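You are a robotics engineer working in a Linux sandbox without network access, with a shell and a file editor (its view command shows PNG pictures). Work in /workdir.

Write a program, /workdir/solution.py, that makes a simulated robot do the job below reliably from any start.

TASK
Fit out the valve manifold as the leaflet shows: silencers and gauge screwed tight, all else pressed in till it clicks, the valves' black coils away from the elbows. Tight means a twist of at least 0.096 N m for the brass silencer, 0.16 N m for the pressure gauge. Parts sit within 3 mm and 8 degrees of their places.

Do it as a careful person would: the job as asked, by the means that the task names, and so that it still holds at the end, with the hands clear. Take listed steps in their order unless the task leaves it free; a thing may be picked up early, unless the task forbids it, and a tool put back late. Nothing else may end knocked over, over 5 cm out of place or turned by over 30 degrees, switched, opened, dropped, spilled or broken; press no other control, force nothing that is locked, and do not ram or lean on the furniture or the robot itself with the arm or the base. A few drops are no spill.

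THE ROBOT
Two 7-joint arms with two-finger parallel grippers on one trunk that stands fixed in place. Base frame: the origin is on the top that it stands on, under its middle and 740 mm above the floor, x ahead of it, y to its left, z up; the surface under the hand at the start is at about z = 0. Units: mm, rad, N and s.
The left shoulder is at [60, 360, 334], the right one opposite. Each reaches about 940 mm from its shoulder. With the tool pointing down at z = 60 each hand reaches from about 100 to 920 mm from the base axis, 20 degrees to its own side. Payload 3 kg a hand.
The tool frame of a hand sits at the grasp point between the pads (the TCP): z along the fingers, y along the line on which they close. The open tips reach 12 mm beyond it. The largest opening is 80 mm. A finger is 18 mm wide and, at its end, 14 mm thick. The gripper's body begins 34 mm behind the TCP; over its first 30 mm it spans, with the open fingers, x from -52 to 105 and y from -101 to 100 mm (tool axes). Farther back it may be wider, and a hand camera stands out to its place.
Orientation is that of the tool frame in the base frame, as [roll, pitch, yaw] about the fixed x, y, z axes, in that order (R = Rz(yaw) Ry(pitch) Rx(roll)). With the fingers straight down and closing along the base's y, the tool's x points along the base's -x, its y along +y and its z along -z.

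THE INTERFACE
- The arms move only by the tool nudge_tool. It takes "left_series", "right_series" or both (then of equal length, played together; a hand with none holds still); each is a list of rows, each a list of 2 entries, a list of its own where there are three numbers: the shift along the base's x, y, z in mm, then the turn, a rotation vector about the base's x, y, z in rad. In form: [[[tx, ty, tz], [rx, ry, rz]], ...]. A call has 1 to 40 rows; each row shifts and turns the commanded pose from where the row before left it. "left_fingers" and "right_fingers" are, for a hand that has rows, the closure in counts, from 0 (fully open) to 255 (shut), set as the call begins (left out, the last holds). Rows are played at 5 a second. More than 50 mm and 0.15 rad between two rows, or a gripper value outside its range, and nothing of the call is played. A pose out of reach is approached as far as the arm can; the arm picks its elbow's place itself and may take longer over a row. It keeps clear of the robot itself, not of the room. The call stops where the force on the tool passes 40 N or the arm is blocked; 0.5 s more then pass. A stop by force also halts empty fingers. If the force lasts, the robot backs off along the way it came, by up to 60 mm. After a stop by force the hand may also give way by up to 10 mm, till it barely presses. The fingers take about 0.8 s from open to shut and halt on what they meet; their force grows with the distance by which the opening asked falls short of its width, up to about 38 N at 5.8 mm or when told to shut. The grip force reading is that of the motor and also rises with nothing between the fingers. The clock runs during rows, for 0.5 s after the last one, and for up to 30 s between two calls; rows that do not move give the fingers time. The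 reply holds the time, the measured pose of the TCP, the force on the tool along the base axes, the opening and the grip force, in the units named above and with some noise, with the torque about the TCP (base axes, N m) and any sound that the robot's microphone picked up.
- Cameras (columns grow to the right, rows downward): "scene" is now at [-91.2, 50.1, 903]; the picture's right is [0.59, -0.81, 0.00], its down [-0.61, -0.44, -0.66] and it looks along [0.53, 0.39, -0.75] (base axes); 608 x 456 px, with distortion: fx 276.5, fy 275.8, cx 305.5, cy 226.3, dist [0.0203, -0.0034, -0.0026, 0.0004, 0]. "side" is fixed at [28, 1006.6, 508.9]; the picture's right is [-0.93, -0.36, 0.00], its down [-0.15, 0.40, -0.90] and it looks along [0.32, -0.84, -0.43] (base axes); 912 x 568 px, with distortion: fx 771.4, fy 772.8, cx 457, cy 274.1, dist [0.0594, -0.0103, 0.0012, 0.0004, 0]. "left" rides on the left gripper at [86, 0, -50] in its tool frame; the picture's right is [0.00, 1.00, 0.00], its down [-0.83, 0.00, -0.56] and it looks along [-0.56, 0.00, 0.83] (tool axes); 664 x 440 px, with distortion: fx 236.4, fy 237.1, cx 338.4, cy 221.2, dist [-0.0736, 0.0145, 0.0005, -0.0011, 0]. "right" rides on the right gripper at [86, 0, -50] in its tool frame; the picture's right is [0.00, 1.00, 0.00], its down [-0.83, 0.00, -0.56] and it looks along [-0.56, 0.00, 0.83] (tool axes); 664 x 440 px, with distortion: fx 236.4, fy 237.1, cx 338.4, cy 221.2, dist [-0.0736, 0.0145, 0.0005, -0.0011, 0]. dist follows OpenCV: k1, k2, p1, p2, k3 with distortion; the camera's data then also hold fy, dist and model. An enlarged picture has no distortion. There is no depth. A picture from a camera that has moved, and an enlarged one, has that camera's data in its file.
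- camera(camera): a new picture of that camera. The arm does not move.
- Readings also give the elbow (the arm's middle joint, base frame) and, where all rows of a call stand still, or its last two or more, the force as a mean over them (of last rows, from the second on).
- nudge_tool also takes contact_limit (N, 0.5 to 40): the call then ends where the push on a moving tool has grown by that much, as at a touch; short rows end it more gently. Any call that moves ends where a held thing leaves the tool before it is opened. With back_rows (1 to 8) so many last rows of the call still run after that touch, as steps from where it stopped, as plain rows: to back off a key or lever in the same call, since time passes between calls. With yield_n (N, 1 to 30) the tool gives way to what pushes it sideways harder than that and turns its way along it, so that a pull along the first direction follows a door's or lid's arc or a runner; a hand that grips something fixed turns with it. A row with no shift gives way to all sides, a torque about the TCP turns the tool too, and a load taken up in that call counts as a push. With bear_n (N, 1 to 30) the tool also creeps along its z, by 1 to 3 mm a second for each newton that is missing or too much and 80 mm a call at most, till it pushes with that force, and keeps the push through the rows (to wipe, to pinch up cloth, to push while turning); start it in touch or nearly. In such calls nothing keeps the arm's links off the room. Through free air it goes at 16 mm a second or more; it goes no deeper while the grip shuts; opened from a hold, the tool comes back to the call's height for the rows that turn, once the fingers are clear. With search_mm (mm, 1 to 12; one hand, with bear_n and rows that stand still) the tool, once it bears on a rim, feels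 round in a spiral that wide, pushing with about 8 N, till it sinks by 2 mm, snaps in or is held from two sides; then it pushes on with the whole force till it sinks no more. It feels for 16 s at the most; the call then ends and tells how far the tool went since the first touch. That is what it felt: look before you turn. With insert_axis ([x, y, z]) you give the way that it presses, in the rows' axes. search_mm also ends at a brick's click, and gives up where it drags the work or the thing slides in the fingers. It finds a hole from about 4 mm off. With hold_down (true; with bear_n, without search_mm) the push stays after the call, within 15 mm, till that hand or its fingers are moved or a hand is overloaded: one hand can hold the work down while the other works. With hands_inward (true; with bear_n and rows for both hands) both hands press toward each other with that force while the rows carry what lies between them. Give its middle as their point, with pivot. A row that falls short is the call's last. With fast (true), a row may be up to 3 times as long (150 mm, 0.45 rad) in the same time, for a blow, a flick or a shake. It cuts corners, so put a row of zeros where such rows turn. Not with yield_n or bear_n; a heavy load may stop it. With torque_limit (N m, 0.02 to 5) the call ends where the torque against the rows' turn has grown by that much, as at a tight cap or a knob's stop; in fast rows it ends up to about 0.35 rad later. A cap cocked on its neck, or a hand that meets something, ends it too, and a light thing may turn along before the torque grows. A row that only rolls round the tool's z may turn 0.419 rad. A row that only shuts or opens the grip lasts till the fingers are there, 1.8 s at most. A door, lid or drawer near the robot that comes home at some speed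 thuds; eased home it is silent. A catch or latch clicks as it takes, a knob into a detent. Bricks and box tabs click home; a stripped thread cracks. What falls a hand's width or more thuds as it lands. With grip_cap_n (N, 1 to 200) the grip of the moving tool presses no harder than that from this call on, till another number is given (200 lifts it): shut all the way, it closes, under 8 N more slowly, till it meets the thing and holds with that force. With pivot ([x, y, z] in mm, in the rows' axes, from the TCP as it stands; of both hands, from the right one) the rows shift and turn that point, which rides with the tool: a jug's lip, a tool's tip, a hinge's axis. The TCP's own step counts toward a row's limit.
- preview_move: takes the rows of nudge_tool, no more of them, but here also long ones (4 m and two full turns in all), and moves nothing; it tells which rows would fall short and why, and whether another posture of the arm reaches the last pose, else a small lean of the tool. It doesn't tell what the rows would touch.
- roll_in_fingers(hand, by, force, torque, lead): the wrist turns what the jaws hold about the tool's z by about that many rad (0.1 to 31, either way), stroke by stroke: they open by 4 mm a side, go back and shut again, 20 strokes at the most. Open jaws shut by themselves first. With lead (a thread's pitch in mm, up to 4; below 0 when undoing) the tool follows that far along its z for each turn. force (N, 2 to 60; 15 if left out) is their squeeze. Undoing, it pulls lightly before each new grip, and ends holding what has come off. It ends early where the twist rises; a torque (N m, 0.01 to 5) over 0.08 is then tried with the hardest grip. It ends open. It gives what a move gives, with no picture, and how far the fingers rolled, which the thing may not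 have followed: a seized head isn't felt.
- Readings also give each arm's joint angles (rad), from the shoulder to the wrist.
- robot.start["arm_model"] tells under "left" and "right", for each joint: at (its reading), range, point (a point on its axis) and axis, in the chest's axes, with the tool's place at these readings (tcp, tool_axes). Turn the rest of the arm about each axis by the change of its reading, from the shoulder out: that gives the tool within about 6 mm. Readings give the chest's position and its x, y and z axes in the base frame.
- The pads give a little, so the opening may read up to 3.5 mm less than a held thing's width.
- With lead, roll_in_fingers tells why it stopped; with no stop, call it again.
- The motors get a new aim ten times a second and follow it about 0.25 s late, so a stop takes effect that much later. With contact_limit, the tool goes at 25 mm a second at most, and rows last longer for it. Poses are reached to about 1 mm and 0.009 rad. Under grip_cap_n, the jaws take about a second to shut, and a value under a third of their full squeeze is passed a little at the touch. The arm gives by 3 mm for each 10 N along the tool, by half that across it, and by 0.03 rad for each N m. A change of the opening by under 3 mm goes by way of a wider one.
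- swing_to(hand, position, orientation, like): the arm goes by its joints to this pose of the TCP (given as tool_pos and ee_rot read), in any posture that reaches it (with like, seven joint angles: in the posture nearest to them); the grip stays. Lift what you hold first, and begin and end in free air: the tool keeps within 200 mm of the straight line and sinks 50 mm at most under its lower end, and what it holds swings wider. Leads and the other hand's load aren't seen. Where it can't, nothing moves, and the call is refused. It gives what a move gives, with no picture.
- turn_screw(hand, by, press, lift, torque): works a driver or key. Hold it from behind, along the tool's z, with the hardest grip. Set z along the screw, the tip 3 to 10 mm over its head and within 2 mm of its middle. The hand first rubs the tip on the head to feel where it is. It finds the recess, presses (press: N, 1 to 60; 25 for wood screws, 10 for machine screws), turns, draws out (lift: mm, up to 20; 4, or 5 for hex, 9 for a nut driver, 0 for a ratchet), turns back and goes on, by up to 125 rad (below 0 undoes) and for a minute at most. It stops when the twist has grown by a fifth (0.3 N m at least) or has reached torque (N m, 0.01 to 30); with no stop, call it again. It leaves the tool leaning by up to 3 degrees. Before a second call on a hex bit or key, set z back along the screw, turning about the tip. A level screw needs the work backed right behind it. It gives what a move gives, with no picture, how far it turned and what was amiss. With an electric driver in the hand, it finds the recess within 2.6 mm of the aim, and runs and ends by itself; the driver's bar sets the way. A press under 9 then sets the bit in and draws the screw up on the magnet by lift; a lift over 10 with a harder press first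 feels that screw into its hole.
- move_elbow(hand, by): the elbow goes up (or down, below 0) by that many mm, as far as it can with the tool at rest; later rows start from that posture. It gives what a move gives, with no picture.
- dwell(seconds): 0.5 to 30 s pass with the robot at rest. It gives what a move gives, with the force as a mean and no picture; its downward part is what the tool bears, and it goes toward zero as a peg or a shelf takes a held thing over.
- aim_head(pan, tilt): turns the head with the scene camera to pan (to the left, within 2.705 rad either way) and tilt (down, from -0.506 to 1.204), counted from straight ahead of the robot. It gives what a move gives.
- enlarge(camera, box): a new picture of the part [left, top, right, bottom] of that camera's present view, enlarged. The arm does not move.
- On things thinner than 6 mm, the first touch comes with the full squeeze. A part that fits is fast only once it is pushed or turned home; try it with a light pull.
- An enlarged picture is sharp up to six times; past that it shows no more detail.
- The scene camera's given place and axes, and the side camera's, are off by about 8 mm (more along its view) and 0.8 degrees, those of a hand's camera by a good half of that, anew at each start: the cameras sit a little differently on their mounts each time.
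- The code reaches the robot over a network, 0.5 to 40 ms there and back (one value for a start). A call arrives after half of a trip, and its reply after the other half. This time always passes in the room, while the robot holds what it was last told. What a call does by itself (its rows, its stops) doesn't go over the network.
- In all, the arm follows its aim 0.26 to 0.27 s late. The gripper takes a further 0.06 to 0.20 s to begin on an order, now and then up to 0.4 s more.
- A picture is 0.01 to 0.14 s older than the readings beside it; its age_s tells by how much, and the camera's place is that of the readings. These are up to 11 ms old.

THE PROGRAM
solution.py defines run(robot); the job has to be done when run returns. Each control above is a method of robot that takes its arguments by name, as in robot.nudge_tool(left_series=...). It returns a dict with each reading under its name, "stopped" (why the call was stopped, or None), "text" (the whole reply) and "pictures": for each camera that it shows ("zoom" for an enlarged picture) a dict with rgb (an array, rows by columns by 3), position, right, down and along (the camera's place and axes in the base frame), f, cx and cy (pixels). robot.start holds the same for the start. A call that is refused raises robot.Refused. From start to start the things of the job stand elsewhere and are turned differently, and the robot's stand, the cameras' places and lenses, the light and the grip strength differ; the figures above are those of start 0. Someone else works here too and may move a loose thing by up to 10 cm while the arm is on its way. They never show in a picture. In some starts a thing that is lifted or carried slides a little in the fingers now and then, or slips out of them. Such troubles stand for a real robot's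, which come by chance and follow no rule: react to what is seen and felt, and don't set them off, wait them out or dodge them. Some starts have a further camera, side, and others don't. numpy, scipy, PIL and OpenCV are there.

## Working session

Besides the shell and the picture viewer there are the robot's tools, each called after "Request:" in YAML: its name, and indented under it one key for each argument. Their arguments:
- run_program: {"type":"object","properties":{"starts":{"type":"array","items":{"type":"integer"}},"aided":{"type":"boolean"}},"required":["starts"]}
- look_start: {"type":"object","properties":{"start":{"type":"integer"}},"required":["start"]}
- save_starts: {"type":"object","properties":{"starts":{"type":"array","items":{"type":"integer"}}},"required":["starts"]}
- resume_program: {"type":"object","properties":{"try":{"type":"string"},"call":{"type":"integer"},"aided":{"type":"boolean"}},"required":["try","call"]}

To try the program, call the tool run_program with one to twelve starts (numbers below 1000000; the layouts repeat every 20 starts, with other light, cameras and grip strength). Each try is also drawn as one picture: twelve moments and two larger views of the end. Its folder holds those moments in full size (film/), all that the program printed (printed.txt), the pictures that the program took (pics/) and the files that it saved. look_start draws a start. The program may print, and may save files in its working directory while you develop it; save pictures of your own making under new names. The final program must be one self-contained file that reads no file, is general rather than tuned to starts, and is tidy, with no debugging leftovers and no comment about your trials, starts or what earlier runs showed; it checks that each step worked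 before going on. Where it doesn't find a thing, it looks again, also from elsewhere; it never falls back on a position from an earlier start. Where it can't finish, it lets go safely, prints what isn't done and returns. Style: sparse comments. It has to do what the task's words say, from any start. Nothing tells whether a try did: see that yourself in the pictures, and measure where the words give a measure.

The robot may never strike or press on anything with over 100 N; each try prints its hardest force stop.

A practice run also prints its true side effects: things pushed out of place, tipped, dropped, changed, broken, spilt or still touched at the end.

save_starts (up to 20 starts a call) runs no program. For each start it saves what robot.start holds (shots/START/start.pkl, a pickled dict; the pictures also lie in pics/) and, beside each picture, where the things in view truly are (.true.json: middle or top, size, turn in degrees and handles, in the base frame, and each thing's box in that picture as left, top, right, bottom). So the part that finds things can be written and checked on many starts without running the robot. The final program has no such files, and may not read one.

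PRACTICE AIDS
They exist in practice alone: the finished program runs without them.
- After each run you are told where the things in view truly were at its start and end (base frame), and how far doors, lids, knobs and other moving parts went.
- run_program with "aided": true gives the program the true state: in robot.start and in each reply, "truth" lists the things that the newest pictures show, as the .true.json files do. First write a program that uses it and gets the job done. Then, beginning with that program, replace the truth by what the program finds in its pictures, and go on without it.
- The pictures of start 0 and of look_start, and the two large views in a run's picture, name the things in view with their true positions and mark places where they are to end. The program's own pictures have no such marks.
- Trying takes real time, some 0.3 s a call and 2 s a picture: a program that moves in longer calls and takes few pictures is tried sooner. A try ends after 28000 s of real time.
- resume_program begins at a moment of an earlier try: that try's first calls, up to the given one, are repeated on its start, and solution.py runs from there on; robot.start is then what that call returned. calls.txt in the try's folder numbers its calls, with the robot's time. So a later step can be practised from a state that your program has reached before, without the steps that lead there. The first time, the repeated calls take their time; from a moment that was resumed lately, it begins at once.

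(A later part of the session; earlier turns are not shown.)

```bash
cd /workdir && cat src/d0_things.py src/da_kinds.py src/db_world.py src/e_cal.py
```

```text
# ---------------------------------------------------------------- the things of the job

PLATE_HEIGHT = 26.0
STATIONS = (63, 27, -9, -45)
HOLES = np.array([[x, y, 0] for y in STATIONS for x in (-34, -1, 29)]
                 + [[-26, 109, 0], [26, 109, 0], [0, -103, 0]], float)
BORES = np.array([4.2, 4.7, 3.2] * 4 + [5.1, 5.1, 6.7])
CHAMFER = [1.0, 1.2]


WAYS = np.array([direction(137.5 * i, np.degrees(np.arccos(1 - (i + 0.5) / 80))) for i in range(160)])

# Ranges of hue, of chroma and of lightness against the bench.
COLOURS = {"bench": (118, 170, 0.135, 0.34, -9, 9), "blue": (100, 140, 0.38, 9, -9, 9),
           "green": (185, 240, 0.3, 9, -9, 9), "brass": (276, 302, 0.3, 9, -9, 9),
           "orange": (299, 338, 0.5, 9, -9, 9), "red": (343, 376, 0.5, 9, -9, 9),
           "black": (0, 440, -1, 0.16, -9, -0.35), "dark": (0, 440, -1, 0.11, -9, -0.05),
           "grey": (0, 440, -1, 0.125, -1.1, 0.75), "metal": (0, 440, -1, 0.125, -1.1, 9),
           "cream": (0, 440, -1, 0.125, -0.7, 9), "paper": (0, 440, -1, 0.15, -0.5, 9),
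           "robot": (0, 440, -1, 9, -9, 9)}
TINT = {name: number for number, name in enumerate(COLOURS)}
VIVID = [TINT[name] for name in ("green", "brass", "orange", "red")]


def ring(radius, z, n=24):
    angles = np.arange(n) * 2 * np.pi / n
    return np.c_[radius * np.cos(angles), radius * np.sin(angles), np.full(n, float(z))]


def rod(radius, low, high, bevels=(0, 0), n=24):
    return np.unique(np.vstack([ring(radius - bevels[0], low, n), ring(radius, low + bevels[0], n),
                                ring(radius, high - bevels[1], n), ring(radius - bevels[1], high, n)]), axis=0)


def block(low, high, bevel=0.0):
    return np.unique([corner for axis in np.eye(3) for corner in itertools.product(
        *zip(low + bevel * (1 - axis), high - bevel * (1 - axis)))], axis=0)


class Solid:
    """Convex pieces, each of one colour, in the thing's own frame."""

    def __init__(self, *pieces):
        self.tints = np.array([TINT[colour] for colour, _ in pieces])
        self.corners = [corners for _, corners in pieces]
        self.planes = [np.unique(ConvexHull(c).equations.round(5), axis=0) for c in self.corners]
        self.hull = np.vstack(self.corners)
        self.low, self.high = self.hull.min(0), self.hull.max(0)
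        self.middle, self.radius = (self.low + self.high) / 2, np.linalg.norm(self.high - self.low) / 2

    def depths(self, eyes, rays):
        """How many ray lengths ahead each piece is met."""
        met = []
        for planes in self.planes:
            slope = rays @ planes[:, :3].T + 1e-12
            t = -(eyes @ planes[:, :3].T + planes[:, 3]) / slope
            enter, leave = np.where(slope < 0, t, -np.inf).max(-1), np.where(slope > 0, t, np.inf).min(-1)
            met.append(np.where((enter < leave) & (leave > 0), enter, np.inf))
        return np.array(met)

    def looks(self):
        """Seen from each of the WAYS: points on it and just round it, their colours, which lie round it, their area."""
        cell, count = self.radius / 22, 240
        grid = np.stack(np.meshgrid(*[np.arange(-28, 29) * cell] * 2), -1)
        looks = []
        for way in WAYS:
            across = unit(np.cross(way, [0.6, 0.8, 0.01]))
            eyes = self.middle + grid @ [across, np.cross(way, across)] + way * self.radius
            met = self.depths(eyes, -way)
            away, nearest = ndimage.distance_transform_edt(np.isinf(met.min(0)), return_indices=True)
            met = met[:, nearest[0], nearest[1]]
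            chosen = np.argwhere(away < np.where(np.isin(self.tints[met.argmin(0)], VIVID), 4.5, 2.3))
            i, j = chosen[np.linspace(0, len(chosen) - 1, count).astype(int)].T
            met = met[:, i, j]
            looks.append((eyes[i, j] - met.min(0)[:, None] * way, self.tints[met.argmin(0)], away[i, j] > 0,
                          len(chosen) * cell ** 2 / count))
        points, colours, outside, areas = (np.array(column) for column in zip(*looks))
        counts = np.bincount(colours.ravel())
        rarity = np.clip(np.sqrt(counts.max() / counts[colours]), 1, 3)
        # Shadows look black and much looks like metal.
        trust = np.select([colours == TINT["metal"], colours == TINT["black"]], [0.7, rarity * rarity / 3], rarity)
        return points, colours, outside, areas[:, None] * trust


def sample(image, pixels):
    flat = pixels.reshape(len(pixels), -1, 2).astype(np.float32)
    values = cv2.remap(image, flat, None, cv2.INTER_LINEAR, borderMode=cv2.BORDER_REPLICATE)
    return values.reshape(pixels.shape[:-1] + image.shape[2:])


def depths(solid, T, view, pixels):
    camera = inverse(T) @ view.pose
    return solid.depths(camera[:3, 3], view.rays(pixels, camera))


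def outline(solid, T, view, spacing):
    """Points on the visible rims of a solid, their outward normals in the picture, and their pieces."""
    points, normals, pieces = [], [], []
    for k, corners in enumerate(solid.corners):
        pixels = view.project(apply(T, corners))
        hull = cv2.convexHull(pixels.astype(np.float32), returnPoints=False)[:, 0]
        hull = np.r_[hull, hull[0]]
        edges = np.diff(pixels[hull], axis=0)
        way = np.r_[0, np.cumsum(np.linalg.norm(edges, axis=1))]
        at = np.arange(spacing / 2, min(way[-1], 1500 * spacing), spacing)
        points.append(np.transpose([np.interp(at, way, c) for c in corners[hull].T]))
        normals.append(unit(edges[np.searchsorted(way, at) - 1])[:, ::-1] * [1, -1])
        pieces.append(np.full(len(at), k))
    points, normals, pieces = np.vstack(points), np.vstack(normals), np.concatenate(pieces)
    pixels = view.project(apply(T, points))
    both = np.array([pixels - normals, pixels + 1.5 * normals])
    inner, outer = np.moveaxis(depths(solid, T, view, both), 1, 0)
    near = inner[pieces, np.arange(len(pieces))]
    alike = np.isfinite(outer.min(0)) & (solid.tints[outer.argmin(0)] == solid.tints[pieces])
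    shown = view.shows(pixels, 4) & np.isfinite(near) & (near <= inner.min(0) + 0.05) & ~alike
    return points[shown], normals[shown], pieces[shown]


def find_edges(view, pixels, normals, reach):
    """Where, along each normal and within about reach pixels, the colour changes, and how surely."""
    steps = np.arange(-2 * reach - 2, 2 * reach + 2.1, 0.5)
    profile = np.log(sample(view.smooth, pixels[:, None] + steps[:, None] * normals[:, None]) + 14)
    light = profile.mean(2, keepdims=True)
    change = np.linalg.norm(np.gradient(profile - 0.72 * light, axis=1), axis=2) * 2
    merit = change * np.exp(-0.5 * (steps / reach) ** 2)
    peak = (change >= np.roll(change, 1, 1)) & (change > np.roll(change, -1, 1))
    k = np.clip((merit * peak).argmax(1), 1, len(steps) - 2)
    a, b, c = (change[np.arange(len(k)), k + i] for i in (-1, 0, 1))
    offsets = steps[k] + np.clip(0.25 * (a - c) / np.minimum(a - 2 * b + c, -1e-6), -0.5, 0.5)
    return offsets, np.clip((b - 0.008) / 0.03, 0, 1) * (np.abs(offsets) < 2 * reach)


class Kind(Solid):
    """A sort of part. Its origin lies on its seat, z points up from there and x towards a valve's coil.

    A hold is the axis that the fingers close along (None round a shaft), the box between them, and a cost.
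    """

    def __init__(self, name, pieces, holds, repeat=360, torque=0.0, lead=0.0, cues=(0,)):
        super().__init__(*pieces)
        self.name, self.holds, self.repeat, self.cues = name, holds, repeat, cues
        self.torque, self.lead = torque, lead
        self.stem = -self.low[2]
        self.skin = np.vstack([corners[::len(corners) // 24 + 1] for corners in self.corners])

    def surface(self):
        points, _, outside, _ = self.looks
        return np.vstack([self.hull, points[~outside][::25]])

    def centre(self, T):
        return T[:3, 3] + T[:3, :3] @ self.middle


def shaft(radius, low, high, cost=0.0):
    return None, [-radius, -radius, low], [radius, radius, high], cost


def module(name, height, pieces, upright_hold):
    pins = [("metal", rod(4.5, -12, 0, (1, 0))), ("metal", rod(3, -12, 0, (1, 0)) + 30 * X)]
    body = [-13, -9, 0], [43, 9, height]
    return Kind(name, pieces + pins, [(Y, *body, 0), (X, *body, 0.4), upright_hold])


def valve(colour):
    return module(colour + " valve", 34, [(colour, block([-13, -9, 0], [23, 9, 34], 0.6)),
                                          ("black", block([23, -9, 0], [43, 9, 42], 0.8))],
                  (Z, [-5, -5, -12], [5, 5, 34.5], 3))


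BLUE, ORANGE, GREEN = valve("blue"), valve("orange"), valve("green")
BLANK = module("blanking module", 18, [("cream", block([-13, -9, 0], [43, 9, 18], 0.6)),
                                       ("black", block([34.5, -9.1, 17], [38.5, 9.1, 18.1]))],
               (Z, [7, -9, 0], [24.5, 9, 18], 1.5))
SILENCER = Kind("silencer", [("brass", rod(9, 7.5, 37, (0, 1.5))), ("brass", rod(10.4, 0, 7.5, (0.3, 0.3), 6)),
                             ("brass", rod(4.8, -9, 0, (0.7, 0)))],
                [shaft(9, 8, 36), shaft(10.4, 0, 8, 0.8)], repeat=60, torque=0.096, lead=1.2)
GAUGE = Kind("gauge", [("black", rod(21, 12, 34, (2, 2), 48)), ("brass", rod(9.25, 0, 12, (0.3, 0), 6)),
                       ("brass", rod(6.5, -9, 0, (0.7, 0))), ("paper", rod(18.4, 33, 34.1, n=48))],
             [shaft(21, 14, 32), shaft(9.25, 0, 12, 1.5)], repeat=60, torque=0.16, lead=1.4, cues=(0, 3))
ELBOW = Kind("elbow", [("grey", rod(7, 0, 24, (0.3, 2))), ("grey", rod(4, -14, 0, (1, 0))),
                       ("grey", rod(6.1, 0, 13) @ turn(Y, 90) + 16 * Z),
                       ("blue", rod(6.1, 13, 15.5, (0.3, 0.3)) @ turn(Y, 90) + 16 * Z)],
             [shaft(7, 0, 22), shaft(4, -13, 0, 1.5), (X, [-15.5, -5, 11], [7, 5, 21], 1)], cues=(0, 3))
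PLUG = Kind("plug", [("red", rod(7, 0, 18)), ("red", rod(8, 18, 22, (0.3, 1))), ("red", rod(4, -12, 0, (1, 0)))],
            [shaft(7, 0, 18), shaft(8, 8, 22), shaft(4, -11, 0, 1.5)], repeat=1)
KINDS = (SILENCER, GAUGE, BLUE, ORANGE, BLANK, GREEN, ELBOW, PLUG)

# The leaflet's steps: what goes into which hole.
STEPS = [(SILENCER, 12), (SILENCER, 13), (GAUGE, 14), (BLUE, 1), (ORANGE, 4), (BLANK, 7), (GREEN, 10),
         (ELBOW, 0), (ELBOW, 3), (ELBOW, 9), (PLUG, 6)]

MANIFOLD = Solid(("metal", block([-48, -130, -26], [48, 130, 0], 1)), ("metal", block([-11, -146, -26], [11, 146, -18])))
HOLDER = Solid(("dark", block([-42, -108, 0], [42, 108, 20], 1)))
LEAFLET = Solid(("paper", np.array([[x, y, z] for y in (-210, 210) for x, z in ((0, 0), (193, 0), (193, 265))], float)))


def slab(low, high, material="robot"):
    return Solid((material, block(low, high)))


PEDESTAL = Solid(("robot", rod(85, 0, 330)))
# The workplace, from the bench under the manifold's middle: the bench's edge, the next table with what
# stands on it, its switch box, and the walls.
WORKPLACE = [slab([-600, 326, -5], [900, 1200, 0]), slab([-600, 343, 0], [228, 1200, 108]),
             slab([-600, 420, 0], [228, 1200, 170]), slab([-600, 343, 0], [-180, 1200, 390]),
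             slab([228, 350, 0], [340, 1200, 80]), slab([450, -1200, 0], [900, 1200, 900])]
REGION = np.array([[-130, -400, 0], [345, 322, 0]])
LEAFLET_REGION = np.array([[150, -650, 0], [300, 150, 0]])
SWEEPS = {"right": ((190, -80), (30, -90), (200, -300), (20, -290)), "left": ((200, 100), (220, 300), (60, 270))}
# What the arms keep out of till they have seen it: first by distance from the robot, then round the manifold.
UNSEEN = (100, 110), (540, 200), (620, 270), (690, 900)
UNSURVEYED = [slab([-130, -900, 0], [450, -400, 63]), slab([-130, -400, 0], [450, 330, 63]),
              Solid(("robot", LEAFLET.hull * [1, 2.5, 1] + [228, -265, 0]))]
PRINTED = Solid(("robot", LEAFLET.hull))


class Heights:
    """How high things stand over each square millimetre."""

    CORNER, SHAPE = np.array([-100, -700]), (900, 1600)

    def __init__(self, grid=None):
        self.grid = np.zeros(self.SHAPE, np.float32) if grid is None else grid

    def cells(self, points):
        return tuple(np.clip(points[..., k] - self.CORNER[k] + 0.5, 0, self.SHAPE[k] - 1).astype(int) for k in (0, 1))

    def plus(self, things):
        grid = self.grid.copy()
        for solid, T in things:
            rows, columns = self.cells(apply(T, solid.hull))
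            window = np.s_[rows.min():rows.max() + 1, columns.min():columns.max() + 1]
            eyes = np.dstack([*np.mgrid[window] + self.CORNER[:, None, None], np.full(grid[window].shape, 1000)])
            grid[window] = np.maximum(grid[window], 1000 - solid.depths(apply(inverse(T), eyes), -T[2, :3]).min(0))
        return Heights(grid)

    def widened(self, by):
        return Heights(cv2.dilate(self.grid, cv2.getStructuringElement(cv2.MORPH_ELLIPSE, (2 * by + 1,) * 2)))

    def bounds(self):
        """The most and the least that the heights may be."""
        return self.widened(2), Heights(cv2.erode(self.grid, np.ones((5, 5))))

    def under(self, points):
        return self.grid[self.cells(points)]

    def headroom(self, points):
        """How far the lowest of the points (..., n, 3) is above what stands under it."""
        return (points[..., 2] - self.under(points)).min(-1)

    def surface(self):
        """A search tree of points on the tops and sides of all that is tall."""
        filled = np.arange(70, 900, 10) <= self.widened(5).grid[::10, ::10, None]
        skin = np.argwhere(filled & ~ndimage.binary_erosion(filled, border_value=1))
        return cKDTree(skin * 10 + np.r_[self.CORNER, 70])


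# ---------------------------------------------------------------- the manifold and the cameras' mounts

def hole_spots(view, z):
    """Pixels at the middles of round dark spots on light metal."""
    grey = cv2.GaussianBlur(view.rgb.astype(np.float32).mean(2), (0, 0), 1)
    scale = view.f / np.linalg.norm(view.on_plane(view.size / 2, z) - view.pose[:3, 3])
    around = cv2.morphologyEx(grey, cv2.MORPH_CLOSE, np.ones((int(scale * 20) | 1,) * 2, np.uint8))
    _, _, stats, middles = cv2.connectedComponentsWithStats(
        ((grey < 0.75 * around) & (around > 60)).astype(np.uint8))
    area = stats[:, 4] / scale ** 2
    return middles[(area > 12) & (area < 260) & (stats[:, 4] > 0.55 * stats[:, 2] * stats[:, 3])]


def find_manifold(views):
    """The manifold's rough pose from pictures taken at one place, or None."""
    spots = np.vstack([v.on_plane(hole_spots(v, PLATE_HEIGHT), PLATE_HEIGHT) for v in views]) @ [1, 1j, 0]
    pattern = HOLES[:, :2] @ [1, 1j]
    best, found = 13.5, None
    for i, j in ((0, 11), (2, 9), (1, 14), (10, 12)):
        turns = (spots[:, None] - spots) / (pattern[j] - pattern[i])
        for b, a in np.argwhere(np.abs(np.abs(turns) - 1) < 0.04):
            misses = np.abs(((pattern - pattern[i]) * turns[b, a] + spots[a])[:, None] - spots).min(1)
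            score = np.clip(2 - misses / 2, 0, 1).sum()
            if score > best:
                middle = spots[a] - pattern[i] * turns[b, a]
                best, found = score, pose([middle.real, middle.imag, PLATE_HEIGHT],
                                          turn(Z, np.angle(turns[b, a], deg=True)))
    return found


def rough_holes(view, plate):
    """Rows of hole number and pixel, from the dark spots."""
    pixels = hole_spots(view, plate[2, 3])
    if not len(pixels):
        return np.zeros((0, 3))
    offsets = view.on_plane(pixels, plate[2, 3]) - apply(plate, HOLES)[:, None]
    near = offsets[np.linalg.norm(offsets, axis=2) < 15]
    if not len(near):
        return np.zeros((0, 3))
    shift = near[(np.linalg.norm(near[:, None] - near, axis=2) < 3).sum(1).argmax()]
    hole, spot = np.nonzero(np.linalg.norm(offsets - shift, axis=2) < 3)
    return np.c_[hole, pixels[spot]]


def exact_holes(view, plate):
    """Rows of hole number and pixel, from both rims of each hole's chamfer."""
    grey = np.sqrt(cv2.GaussianBlur(view.rgb.astype(np.float32).mean(2), (0, 0), 0.9))
    slopes = np.dstack([cv2.Sobel(grey, -1, 1, 0), cv2.Sobel(grey, -1, 0, 1)])
    grid = np.stack(np.meshgrid(*[np.linspace(-1, 1, 17)] * 2), -1).reshape(-1, 1, 2)
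    rows = []
    for i, (hole, bore) in enumerate(zip(HOLES, BORES)):
        rims = view.project(apply(plate, hole + np.array([ring(bore + CHAMFER[0], 0, 40),
                                                          ring(bore, -CHAMFER[1], 40)])))
        if not view.shows(rims, 10).all():
            continue
        normals = unit(np.roll(rims, 1, 1) - np.roll(rims, -1, 1))[..., ::-1].reshape(-1, 2) * [1, -1]
        shift = np.zeros(2)
        for reach in (6, 1):
            tried = shift + grid * reach
            across = (sample(slopes, rims.reshape(-1, 2) + tried) * normals).sum(-1)
            shift = tried[np.sqrt(np.abs(across)).sum(1).argmax(), 0]
        rows.append([i, *(view.project(apply(plate, hole[None]))[0] + shift)])
    return np.reshape(rows, (-1, 3))


def calibrate(views, plate, mounts):
    """Corrects the mounts; gives the manifold's pose and what is left of the error in mm."""
    def unpack(x):
        return ({h: stepped(CAMERA, x[6 * i:6 * i + 6]) for i, h in enumerate(HANDS)},
                pose([x[12], x[13], PLATE_HEIGHT], turn(Z, x[14])))

    def misses(x):
        errors, T = unpack(x)
        holes = apply(T, HOLES)
        parts = [(v.on_plane(s[:, 1:], PLATE_HEIGHT, v.tool @ errors[v.hand]) - holes[s[:, 0].astype(int)])[:, :2]
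                 for v, s in zip(views, seen) if len(s) > 5]
        # An error that is common to a whole picture comes from one reading and counts less.
        return np.concatenate([(p - 0.87 * p.mean(0)).ravel() for p in parts]
                              + [x[:12] * np.tile(np.repeat([0.03, 12], 3), 2)])

    x = np.r_[np.zeros(12), plate[:2, 3], np.degrees(rotvec(plate[:3, :3])[2])]
    for find, scatter in ((rough_holes, 0.5), (exact_holes, 0.2), (exact_holes, 0.2)):
        seen = [find(v, plate) for v in views]
        fit = least_squares(misses, x, x_scale="jac", loss="soft_l1", f_scale=scatter)
        x = fit.x
        errors, plate = unpack(x)
        mounts.update(errors)
    return plate, np.percentile(np.abs(fit.fun), 80)
```

```bash
cd /workdir && cat src/f_find.py src/g_world.py
```

```text
# ---------------------------------------------------------------- finding things by their colours

SURE = 1.05


def tones(view):
    """Red against green, blue against green, and lightness, at half the picture's size."""
    red, green, blue = np.log(view.smooth[::2, ::2] + 6).transpose(2, 0, 1)
    return np.dstack([red - green, blue - green, (red + green + blue) / 3])


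def bench_tone(views):
    every = np.vstack([tones(v)[::4, ::4].reshape(-1, 3) for v in views])
    return np.median(every[np.abs(every[:, 1] - every[:, 0] - 0.32) < 0.19], 0)


@functools.lru_cache(maxsize=None)
def hand_solid(opening):
    return Solid(*[("robot", block(*box)) for box in np.vstack([fingers(opening), PALM[:1]])])


class Sight:
    """How well each pixel fits each colour, and what the known things in a picture already account for."""

    def __init__(self, view, bench, known):
        self.view = view
        a, b, light = (tones(view) - bench + [-0.17, 0.12, 0]).astype(np.float32).transpose(2, 0, 1)
        measures = (np.degrees(np.arctan2(b, a)) - 40) % 360 + 40, np.hypot(a, b), light
        self.fits = np.ones((len(COLOURS),) + a.shape, np.float32)
        for fit, ranges in zip(self.fits, COLOURS.values()):
            for value, low, high, soft in zip(measures, ranges[::2], ranges[1::2], (8, 0.05, 0.4)):
                fit *= np.clip(np.minimum(value - low, high - value) / soft + 0.5, 0, 1)
        deep = np.clip((-1.1 - light) / 0.3, 0, 1) * (measures[1] < 0.33)
        self.fits[TINT["black"]] = np.maximum(self.fits[TINT["black"]], deep)
        self.fits[TINT["bench"]] *= 1 - 0.6 * deep
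        # What is small and stands out from a holder or from the manifold is no part of it.
        window = np.ones((int(11 * min(view.scale(view.on_plane(view.size / 2, 20)), 6)) | 1,) * 2)
        light = cv2.blur(light, (3, 3))
        for colour, way in (("dark", cv2.MORPH_TOPHAT), ("metal", cv2.MORPH_BLACKHAT)):
            self.fits[TINT[colour]] *= np.clip(2 - cv2.morphologyEx(light, way, window) / 0.25, 0, 1)
        self.depth, self.explained = np.full(a.shape, np.inf, np.float32), self.fits[0].copy()
        self.behind = np.zeros(a.shape, np.uint8)
        self.depth[[0, -1]] = self.depth[:, [0, -1]] = 0
        for solid, T in [(hand_solid(round(opening)), T) for opening, T in view.hands] + list(known):
            self.add(solid, T)

    def cells(self, pixels):
        return tuple(np.clip(pixels[..., k] / 2 + 0.5, 0, self.depth.shape[1 - k] - 1).astype(int) for k in (1, 0))

    def add(self, solid, T):
        rows, columns = self.cells(self.view.project(apply(T, solid.hull)))
        i, j = np.mgrid[rows.min():rows.max() + 1, columns.min():columns.max() + 1]
        met = depths(solid, T, self.view, np.dstack([j, i]) * 2)
        front = met.min(0) < self.depth[i, j]
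        i, j, met = i[front], j[front], met[:, front]
        self.depth[i, j], self.behind[i, j] = met.min(0), solid.tints[met.argmin(0)]
        self.explained[i, j] = self.fits[self.behind[i, j], i, j]

    def evidence(self, colours, cells=(Ellipsis,)):
        fit = self.fits[(colours,) + cells]
        return fit - np.maximum(self.explained[cells], 0.5 - 0.5 * fit)


def agreement(solid, poses, sights):
    """For each pose, the area that speaks for it less the area against it; and its area in view."""
    points, colours, outside, areas = solid.looks
    total, shown = np.zeros((2, len(poses)))
    for sight in sights:
        camera = inverse(poses) @ sight.view.pose
        way = ((camera[:, :3, 3] - solid.middle) @ WAYS.T).argmax(1)
        local = (points[way] - camera[:, None, :3, 3]) @ camera[:, :3, :3]
        cells = sight.cells(local[..., :2] * (sight.view.f / np.maximum(local[..., 2:], 1)) + sight.view.centre)
        seen = (local[..., 2] > 1) & (local[..., 2] < sight.depth[cells] + 2)
        value = sight.evidence(colours[way], cells)
        value = np.where(outside[way], -np.maximum(value, 0), value)
        total += (value * seen * areas[way]).sum(1)
        shown += ((seen & ~outside[way]) * areas[way]).sum(1)
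    return total, shown


def showing(sights, point, radius):
    return [s for s in sights if s.view.shows(s.view.project(point), -radius * s.view.scale(point))]


def unrest(kind, poses, ground):
    """From 0 to 1, how far a part would float above or sink into the ground."""
    points = apply(poses, kind.skin)
    above, below = (points[..., 2] - heights.under(points) for heights in ground.bounds)
    misses = np.maximum(above.min(-1), -below.min(-1))
    body = kind.skin[:, 2] > -0.1
    in_hole = (poses[..., 2, 2] > 0.97) & (ground.under(poses[..., :3, 3]) > 15)
    seated = np.maximum(above[..., body].min(-1), -below[..., body].min(-1))
    return np.clip((np.where(in_hole, np.minimum(misses, seated), misses) - 1.5) / 6, 0, 1)


def climb(solid, poses, sights, spread, ground=None, rounds=12, tries=20):
    """Each pose wanders towards more agreement, by steps that shrink from spread (3 mm, 3 degrees)."""
    middle = pose(solid.middle)
    poses, rows = poses @ middle, np.arange(len(poses))
    for size in np.geomspace(1, 0.15, rounds):
        steps = RNG.normal(0, size, (len(poses), tries, 6)) * np.r_[spread[:3], np.radians(spread[3:])]
        steps *= RNG.random(steps.shape) < 0.6
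        steps[:, 0] = 0
        turns = Rotation.from_rotvec(steps[..., 3:].reshape(-1, 3)).as_matrix().reshape(-1, tries, 3, 3)
        tried = pose(poses[:, None, :3, 3] + steps[..., :3], turns @ poses[:, None, :3, :3])
        flat = tried.reshape(-1, 4, 4) @ inverse(middle)
        scores, shown = agreement(solid, flat, sights)
        if ground:
            scores -= 0.2 * shown * unrest(solid, flat, ground)
        scores = scores.reshape(-1, tries)
        poses = tried[rows, scores.argmax(1)]
    order = np.argsort(-scores.max(1))
    return poses[order] @ inverse(middle)


def resting_poses(kind, piece, spot, floor):
    """Ways in which a part may stand or lie with one piece about a spot, and the group that each belongs to."""
    rolls = (0, 90, 180, 270) if kind.repeat == 360 else (0,)
    stances = [turn(Y, tilt) for tilt in (0, 180)] + [turn(Y, t) @ turn(Z, r) for t in (60, 90) for r in rolls]
    shifts = np.array([[x, y, 0] for x in (-1, 0, 1) for y in (-1, 0, 1)]) * kind.radius / 4.5
    anchor, poses, groups = kind.corners[piece].mean(0), [], []
    for k, stance in enumerate(stances):
        lowest = ((kind.hull - anchor) @ stance.T)[:, 2].min()
        for z in {0, floor, max(floor - kind.stem, 0) * (k == 0)}:
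            for yaw in range(0, 360 if k > 1 or kind.repeat == 360 else 1, 20):
                R = turn(Z, yaw) @ stance
                poses.append(pose(np.r_[spot[:2], z - lowest] - R @ anchor + shifts, R))
                groups += [4 * k + yaw // 90] * len(shifts)
    return np.concatenate(poses), np.array(groups)


def likely_spots(kind, piece, sights, region):
    """Places on the bench where the pictures agree on a patch of a piece's colour, each with a merit."""
    grid = np.stack(np.mgrid[region[0, 0]:region[1, 0]:4, region[0, 1]:region[1, 1]:4, 8:59:10], -1).astype(np.float32)
    main = kind.tints[piece]
    others = set(kind.tints) - {main, TINT["metal"]}
    width = np.sort(np.ptp(kind.corners[piece], axis=0))[:2].mean()
    sums, counts = np.zeros(grid.shape[:3]), np.full(grid.shape[:3], 0.7)
    for sight in sights:
        view = sight.view
        size = view.scale(view.on_plane(view.size / 2, 15)) / 2
        patch = np.maximum(sight.evidence(main), 0)
        patch = cv2.GaussianBlur(patch, (0, 0), size * width / 4) - cv2.blur(patch, (int(size * kind.radius * 2),) * 2)
        if others:
            trim = cv2.blur(np.max([sight.evidence(colour) for colour in others], 0), (2, 2))
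            patch *= np.maximum(cv2.dilate(trim, np.ones((int(size * kind.radius * 2),) * 2)), 0.4)
        cells = sight.cells(view.project(grid))
        seen = (grid - view.pose[:3, 3]) @ view.pose[:3, 2] < sight.depth[cells]
        sums += patch[cells] * seen
        counts += seen
    merit = sums / counts
    peaks = np.argwhere((merit == ndimage.maximum_filter(merit, (7, 7, 11))) & (merit > 0.04))
    return [(merit[tuple(p)], piece, grid[tuple(p)]) for p in peaks]


def refine(solid, T, sights, reaches=(2, 1.2, 0.7, 0.5), stiffness=(0.3,) * 6, axes=np.eye(3)):
    """Fits a solid's rims to the edges in the pictures; also gives the share of the rims that found one.

    Stiffness holds it to the given pose, for each mm along and each degree about the axes.
    """
    prior = T
    hold = np.array(stiffness) * np.repeat([1, 180 / np.pi], 3)
    hold = hold[:, None] * np.kron(np.eye(2), axes.T)
    for reach in reaches:
        rows, misses, weights = [np.zeros((0, 6))], [[]], [[]]
        for sight in sights:
            view = sight.view
            scale = view.scale(apply(T, solid.middle[None])[0])
            points, normals, _ = outline(solid, T, view, max(scale * solid.radius / 25, 2.5))
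            points = apply(T, points)
            pixels = view.project(points)
            depth = (points - view.pose[:3, 3]) @ view.pose[:3, 2]
            free = np.all([depth < sight.depth[sight.cells(pixels + k * normals)] + 4 for k in (-2, 3)], 0)
            if free.sum() < 3:
                continue
            points, normals, pixels = points[free], normals[free], pixels[free]
            offsets, sure = find_edges(view, pixels, normals, max(reach * scale, 1.2))
            slopes = np.transpose([((view.project(points + e * 0.01) - pixels) * normals).sum(1) for e in (X, Y, Z)])
            slopes *= 100 / scale
            rows.append(np.c_[slopes, np.cross(points - T[:3, 3], slopes)])
            misses.append(offsets / scale)
            weights.append(sure * min(scale / 3, 1.5))
        rows, misses, weights = np.vstack(rows), np.concatenate(misses), np.concatenate(weights)
        step = np.zeros(6)
        for _ in range(6):
            w = weights / (1 + ((misses - rows @ step) / (0.4 * reach)) ** 2)
            step = np.linalg.solve(rows.T * w @ rows + hold.T @ hold,
                                   rows.T * w @ misses + hold.T @ hold @ difference(T, prior))
        T = stepped(T, step)
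    found = (weights > 0.15) & (np.abs(misses - rows @ step) < 0.6)
    return T, found.sum() / (len(found) + 10)


def quality(solid, T, sights):
    total, shown = agreement(solid, T[None], sights)
    return total[0] / (shown[0] + 0.2 * solid.radius ** 2)


def unlike(kind, A, B):
    axes = 0 if kind.repeat == 360 else 2
    return np.abs(A[:3, axes:3] - B[:3, axes:3]).max() > 0.35 or np.linalg.norm(A[:3, 3] - B[:3, 3]) > 6


def mark(kind, T, sights, ground=None, **options):
    """A pose after fitting, and its mark: about 1.4 for the real thing."""
    T, edges = refine(kind, T, sights, **options)
    return T, quality(kind, T, sights) + edges - (0.4 * unrest(kind, T, ground) if ground else 0)


def distinct(kind, poses):
    kept = []
    for T in poses:
        if all(unlike(kind, T, U) for U in kept):
            kept.append(T)
    return kept


def examine(kind, piece, spot, sights, ground, effort):
    """The best pose, with its mark, for a part that has one piece at about a spot."""
    poses, groups = resting_poses(kind, piece, spot, ground.under(spot + ring(8, 0, 6)).max())
    scores, shown = agreement(kind, poses, sights)
    order = np.argsort(-scores + 0.1 * shown * unrest(kind, poses, ground))
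    firsts = order[np.sort(np.unique(groups[order], return_index=True)[1])]
    firsts = firsts[(np.arange(len(firsts)) < 3 * effort) | (groups[firsts] < 4)]
    poses = climb(kind, poses[firsts], sights, (4, 4, 0, 0, 0, 12), ground, rounds=8, tries=14)
    if quality(kind, poses[0], sights) < 0.08:
        return poses[0], 0
    upright = [T for T in poses if T[2, 2] > 0.99][:2]
    freed = climb(kind, poses[:2 * effort], sights, (2, 2, 2, 8, 8, 6), ground, rounds=10, tries=16)
    poses = distinct(kind, upright) + distinct(kind, freed)[:effort]
    fitted = sorted((mark(kind, T, sights, ground, reaches=(2, 1.2)) for T in poses), key=lambda f: -f[1])
    return max((mark(kind, T, sights, ground, reaches=(1.2, 0.7, 0.5)) for T, _ in fitted[:2]), key=lambda f: f[1])


def polish(kind, T, sights, ground):
    """Tries the poses that look much the same, and those close by."""
    body = pose(kind.corners[0].mean(0))
    best = mark(kind, T, sights, ground)
    for a, b in itertools.product((0, 90, 180, 270), (0, 180)):
        twin = T @ body @ pose(R=turn(X, a) @ turn(Z, b)) @ inverse(body)
        if unlike(kind, T, twin) and quality(kind, twin, sights) > quality(kind, T, sights) - 0.3:
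            best = max(best, mark(kind, twin, sights, ground), key=lambda f: f[1])
    for _ in range(4 if best[0][2, 2] > 0.998 else 16):
        near = stepped(best[0] @ body, RNG.normal(0, [1, 1, 1.5, 0.12, 0.12, 0.08])) @ inverse(body)
        best = max(best, mark(kind, near, sights, ground), key=lambda f: f[1])
    return best


def fit_held(kind, expected, sights, tool):
    """The pose of a part between the fingers, with its mark; it may have slid or swung in them."""
    axes, spun = tool[:3, :3], kind.repeat == 60
    guesses = [expected @ pose(R=turn(Z, yaw)) for yaw in ((0, 20, 40) if spun else (0,))]
    firm = max((mark(kind, T, sights, stiffness=(0.7, 1.5, 0.7, 1, 1, 0.7), axes=axes) for T in guesses),
               key=lambda f: f[1])
    swung = np.array([tool @ pose(R=turn(Y, angle)) @ inverse(tool) @ firm[0] for angle in (0, 0, 15, -15, 40, -40)])
    loose = distinct(kind, [firm[0], *climb(kind, swung, sights, (3, 3, 3, 4, 4, 4))])[:4]
    loose = max((mark(kind, T, sights, stiffness=(0.2, 0.5, 0.2, 0.3, 0.1, 0.3), axes=axes) for T in loose),
                key=lambda f: f[1])
    DEBUG("   held", firm[1], loose[1], local(expected, firm[0], axes), local(expected, loose[0], axes))  # DEV
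    return loose if loose[1] > firm[1] + 0.06 else firm


def search(kind, sights, region, ground, count):
    """Where in a region of the bench count parts of a kind may be, as poses with their marks, the best first."""
    spots = [spot for piece in kind.cues for spot in likely_spots(kind, piece, sights, region)]
    found = []
    for _, piece, spot in sorted(spots, key=lambda spot: -spot[0])[:8 + 6 * count]:
        sure = [T for T, merit in found if merit > SURE]
        if len(sure) < count and all(np.linalg.norm(kind.centre(T) - spot) > kind.radius for T in sure):
            found.append(examine(kind, piece, spot, showing(sights, spot, kind.radius / 2), ground, 3))
    kept = []
    for T, merit in sorted(found, key=lambda f: -f[1]):
        if all(np.linalg.norm(kind.centre(T) - kind.centre(U)) > max(kind.radius / 2, 14) for U, _ in kept):
            kept.append((T, merit))
    return kept


def find_fixture(solid, sights, region):
    """The pose of a large thing that stands flat on the bench, about square to the robot."""
    poses = pose(np.mgrid[region[0, 0]:region[1, 0]:25, region[0, 1]:region[1, 1]:35, :1].reshape(3, -1).T)
    poses = poses[np.argsort(-agreement(solid, poses, sights)[0])[:4]]
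    T = climb(solid, poses, sights, (12, 12, 0, 0, 0, 5), rounds=16)[0]
    return refine(solid, T, sights, (8, 4, 2, 1), (0.1, 0.1, 30, 30, 30, 0.1))[0]


def clutter(sights, region):
    """The heights of all else that stands on the bench, and where the bench has been seen to be bare."""
    (left, near), (right, far) = region[:, :2].astype(int) // 2 * 2
    grid = np.stack(np.mgrid[left:right:2, near:far:2, 5:62:7], -1).astype(np.float32)
    plain, odd = np.zeros((2,) + grid.shape[:3])
    for sight in sights:
        cells = sight.cells(sight.view.project(grid))
        seen = (grid - sight.view.pose[:3, 3]) @ sight.view.pose[:3, 2] < sight.depth[cells]
        seen &= sight.behind[cells] != TINT["robot"]
        seen &= sight.evidence(TINT["black"], cells) < 0.3
        plain += seen * (sight.explained[cells] > 0.3)
        odd += seen * (sight.explained[cells] <= 0.3)
    filled = ndimage.binary_opening(odd > 5 * plain, np.ones((3, 3, 1)))
    levels = np.cumprod(filled, axis=2).sum(2)
    maps = Heights(), Heights()
    for heights, values in zip(maps, (np.where(levels > 1, 7 * levels + 3, 0), plain[..., 0] > 0)):
        i, j = heights.cells(np.array([left, near]))
        heights.grid[i:i + right - left, j:j + far - near] = np.kron(values, np.ones((2, 2)))
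    return maps


# ---------------------------------------------------------------- what is where

class Part:
    """Its pose is None while it is held; hole is the manifold's hole that it stands in, fast or not yet."""

    def __init__(self, kind, T):
        self.kind, self.pose, self.hole, self.fast = kind, T, None, False
        self.moves, self.tries, self.doubted = 0, collections.Counter(), False


class World:
    """All that has been seen on the bench, and the ways of looking for it."""

    def __init__(self, rig):
        self.rig, self.parts, self.tones, self.mishaps = rig, [], {}, []
        self.plate = self.site = self.fixed = self.ground = self.base = self.bare = None

    def things(self, but=()):
        return [(part.kind, part.pose) for part in self.parts if part.pose is not None and part not in but]

    def loose(self, kind=None):
        return [p for p in self.parts if p.hole is None and p.pose is not None and kind in (None, p.kind)]

    def missing(self, kind):
        return sum(k is kind for k, _ in STEPS) - sum(part.kind is kind for part in self.parts)

    def occupant(self, hole):
        return next((part for part in self.parts if part.hole == hole), None)

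    def seat(self, hole):
        return self.plate @ pose(HOLES[hole])

    def sight(self, view, but=()):
        pedestals = [(PEDESTAL, pose(arm.shoulder * [1, 1, 0])) for arm in self.rig.arms.values()]
        return Sight(view, self.tones[view.hand], pedestals + self.fixed + self.things(but))

    def assume(self, heights):
        self.base = heights
        self.rig.furniture = heights.surface()
        self.update()

    def update(self):
        """Travel keeps above what is known, and above any part that may have been moved unseen."""
        self.rig.floor = Heights(np.maximum(self.base.plus(self.things()).widened(15).grid, 55))

    # ---- the first look round

    def begin(self):
        rig = self.rig
        self.assume(Heights().plus([(slab([x, -700, 0], [800, 900, z]), np.eye(4)) for x, z in UNSEEN]))
        for hand in HANDS:
            rig.nudge(hand, (370 - rig.tool(hand)[2, 3]) * Z, **{hand + "_fingers": 0})
        for hand in HANDS:
            rig.park(hand)
        views = []
        for x, y in itertools.product((380, 300, 460), (230, 50, 350, 140, -80)):
            with contextlib.suppress(Trouble):
                seen = rig.sweep("right", np.array([x, y, 370]), np.array([[100, -300, 0], [600, 700, 0]]))
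                views += seen
                self.plate = find_manifold(seen)
            if self.plate is not None:
                break
        else:
            raise Trouble("the manifold was not found")
        self.site = self.plate[:3, 3] * [1, 1, 0]
        self.assume(Heights().plus([(solid, pose(self.site)) for solid in WORKPLACE + UNSURVEYED]))
        holes = []
        for hand in HANDS[::-1]:
            views += self.sweeps(hand)
            holes += self.views_of_holes(hand)
            self.tones[hand] = bench_tone([view for view in views if view.hand == hand])
        self.plate, error = calibrate(holes, self.plate, rig.mounts)
        DEBUG("plate", self.plate[:3, 3], error)  # DEV
        if error > 1:
            raise Trouble("the cameras could not be calibrated on the manifold")
        self.survey(views)

    def sweeps(self, hand, shift=(0, 0)):
        self.rig.park(OTHER[hand])
        TAG[0] = "sweep"  # DEV
        views = []
        for spot in SWEEPS[hand]:
            with contextlib.suppress(Trouble):
                views += self.rig.sweep(hand, self.site + np.r_[np.add(spot, shift), 360], self.site + REGION)
        return views

    def views_of_holes(self, hand):
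        TAG[0] = "cal"  # DEV
        views = []
        for k, (azimuth, far, y) in enumerate(((0, 300, 0), (60, 170, -20), (110, 300, 0), (180, 170, -10),
                                               (250, 300, 0), (300, 170, 20))):
            point = self.plate[:3, 3] + y * Y
            eyes = np.array([point + direction(azimuth + off, tilt) * far
                             for off in (0, 25, -25, 50, -50) for tilt in ((30, 20) if k % 3 else (5, 15))])
            with contextlib.suppress(Trouble):
                views.append(self.rig.look(hand, point, eyes, far * 0.95, np.arange(10) / 4, (15, 0, -15)[k % 3]))
        return views

    def survey(self, views):
        """Finds the leaflets, the holders, the parts that are loose and whatever else is in the way."""
        self.parts = [part for part in self.parts if part.hole is not None]
        self.fixed = [(MANIFOLD, self.plate)] + [(solid, pose(self.site)) for solid in WORKPLACE]
        sights = [self.sight(view) for view in views]
        for solid, region in [(LEAFLET, LEAFLET_REGION)] * 2 + [(HOLDER, REGION)] * 2:
            self.fixed.append((PRINTED if solid is LEAFLET else solid, find_fixture(solid, sights, self.site + region)))
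            for sight in sights:
                sight.add(*self.fixed[-1])
        self.ground = Heights().plus(self.fixed[:1] + self.fixed[-2:])
        known = Heights().plus(self.fixed + [(UNSURVEYED[0], pose(self.site))])
        self.assume(Heights(np.maximum(known.grid, 62)))
        self.gather(sights, self.site + REGION)
        others, self.bare = clutter([self.sight(view) for view in views], self.site + REGION)
        self.assume(Heights(np.maximum(known.grid, others.grid)))

    # ---- parts

    def gather(self, sights, region):
        """Searches the pictures for the missing parts and has a close look at each likely one."""
        hints = {}
        for kind in filter(self.missing, KINDS):
            found = search(kind, sights, region, self.ground, self.missing(kind))
            DEBUG(" hints", kind.name, [(kind.centre(T).round(), round(m, 2)) for T, m in found[:4]])  # DEV
            hints[kind] = [T for T, merit in found if merit > 0.4][:self.missing(kind) + 3]
            for T, sight in itertools.product(hints[kind][:self.missing(kind)], sights):
                sight.add(kind, T)
        while guesses := [Part(kind, hints[kind].pop(0)) for kind in hints
                          for _ in range(min(self.missing(kind), len(hints[kind])))]:
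            self.parts += guesses
            for part in sorted(guesses, key=lambda part: -part.pose[1, 3]):
                self.inspect(part)

    def hands_for(self, point):
        """Both hands, first the one that gets to a point more easily."""
        def effort(hand):
            far = np.linalg.norm((point - self.rig.arms[hand].shoulder)[:2])
            return max(abs(far - 520), 170) + 30 * (self.rig.tool(hand)[2, 3] > 380)
        return sorted(HANDS, key=effort)

    def close_view(self, part, earlier):
        """A picture of a part from a side that shows it well and that no earlier picture was taken from."""
        centre = part.kind.centre(part.pose)
        ways = np.array([direction(azimuth, tilt) for azimuth in range(0, 360, 30) for tilt in (20, 35)])
        lines = apply(part.pose, part.kind.skin[::4])[:, None] + ways[:, None, None] * np.arange(4, 120, 4)[:, None]
        costs = np.tile([0.4, 0], 12) + 5 * (self.base.plus(self.things([part])).headroom(lines) < 0).mean(1)
        for view in earlier:
            costs += 10 * np.maximum(ways @ unit(view.pose[:3, 3] - centre) - 0.7, 0)
        for hand in self.hands_for(centre):
            with contextlib.suppress(Trouble):
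                self.rig.park(OTHER[hand])
                return self.rig.look(hand, centre, centre + ways * 210, 170, costs)
        raise Trouble(f"no hand can look at the {part.kind.name}")

    def inspect(self, part):
        """Measures a loose part from close by; it is forgotten if it isn't there."""
        TAG[0] = "near"  # DEV
        kind, views = part.kind, [self.close_view(part, [])]
        for enough in (1.25, 0.95):
            views.append(self.close_view(part, views))
            sights = [self.sight(view, [part]) for view in views]
            spot = apply(part.pose, kind.corners[0]).mean(0)
            T = max(examine(kind, 0, spot, sights, self.ground, 5), mark(kind, part.pose, sights, self.ground),
                    key=lambda f: f[1])[0]
            part.pose, merit = polish(kind, T, sights, self.ground)
            if merit < 0.75 or merit > enough + 0.25 * (part.pose[2, 2] < 0.99 and len(views) < 3):
                break
        DEBUG(" seen", describe(kind, part.pose), merit, len(views))  # DEV
        if merit < 0.95:
            self.parts.remove(part)
        self.update()
        return part in self.parts

    def look_round(self, point):
        """Looks for the missing parts round a point, and notices the parts there that have been moved."""
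        TAG[0] = "round"  # DEV
        hand, views = self.hands_for(point)[0], []
        region = np.clip(point + [[-150], [150]], *(self.site + REGION))
        self.rig.park(OTHER[hand])
        for shift in ([40, -70], [-60, 0], [40, 70]):
            with contextlib.suppress(Trouble):
                views += self.rig.sweep(hand, np.r_[np.minimum(region.mean(0)[:2] + shift, self.site[:2] + 220), 350], region)
        for part in self.loose():
            centre = part.kind.centre(part.pose)
            near = [self.sight(view, [part]) for view in views if view.shows(view.project(centre), 20)]
            if len(near) > 1 and mark(part.kind, part.pose, near, stiffness=(3,) * 6)[1] < 0.7:
                self.parts.remove(part)
        self.gather([self.sight(view) for view in views], region)

    def complete(self, kind):
        """Looks all over the bench again, from other places each time, till a loose part of a kind is known."""
        for _ in range(3):
            if not self.loose(kind):
                self.survey([view for hand in HANDS for view in self.sweeps(hand, RNG.uniform(-50, 30, 2))])
        if not self.loose(kind):
            raise Hopeless(f"no {kind.name} is to be found")
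```

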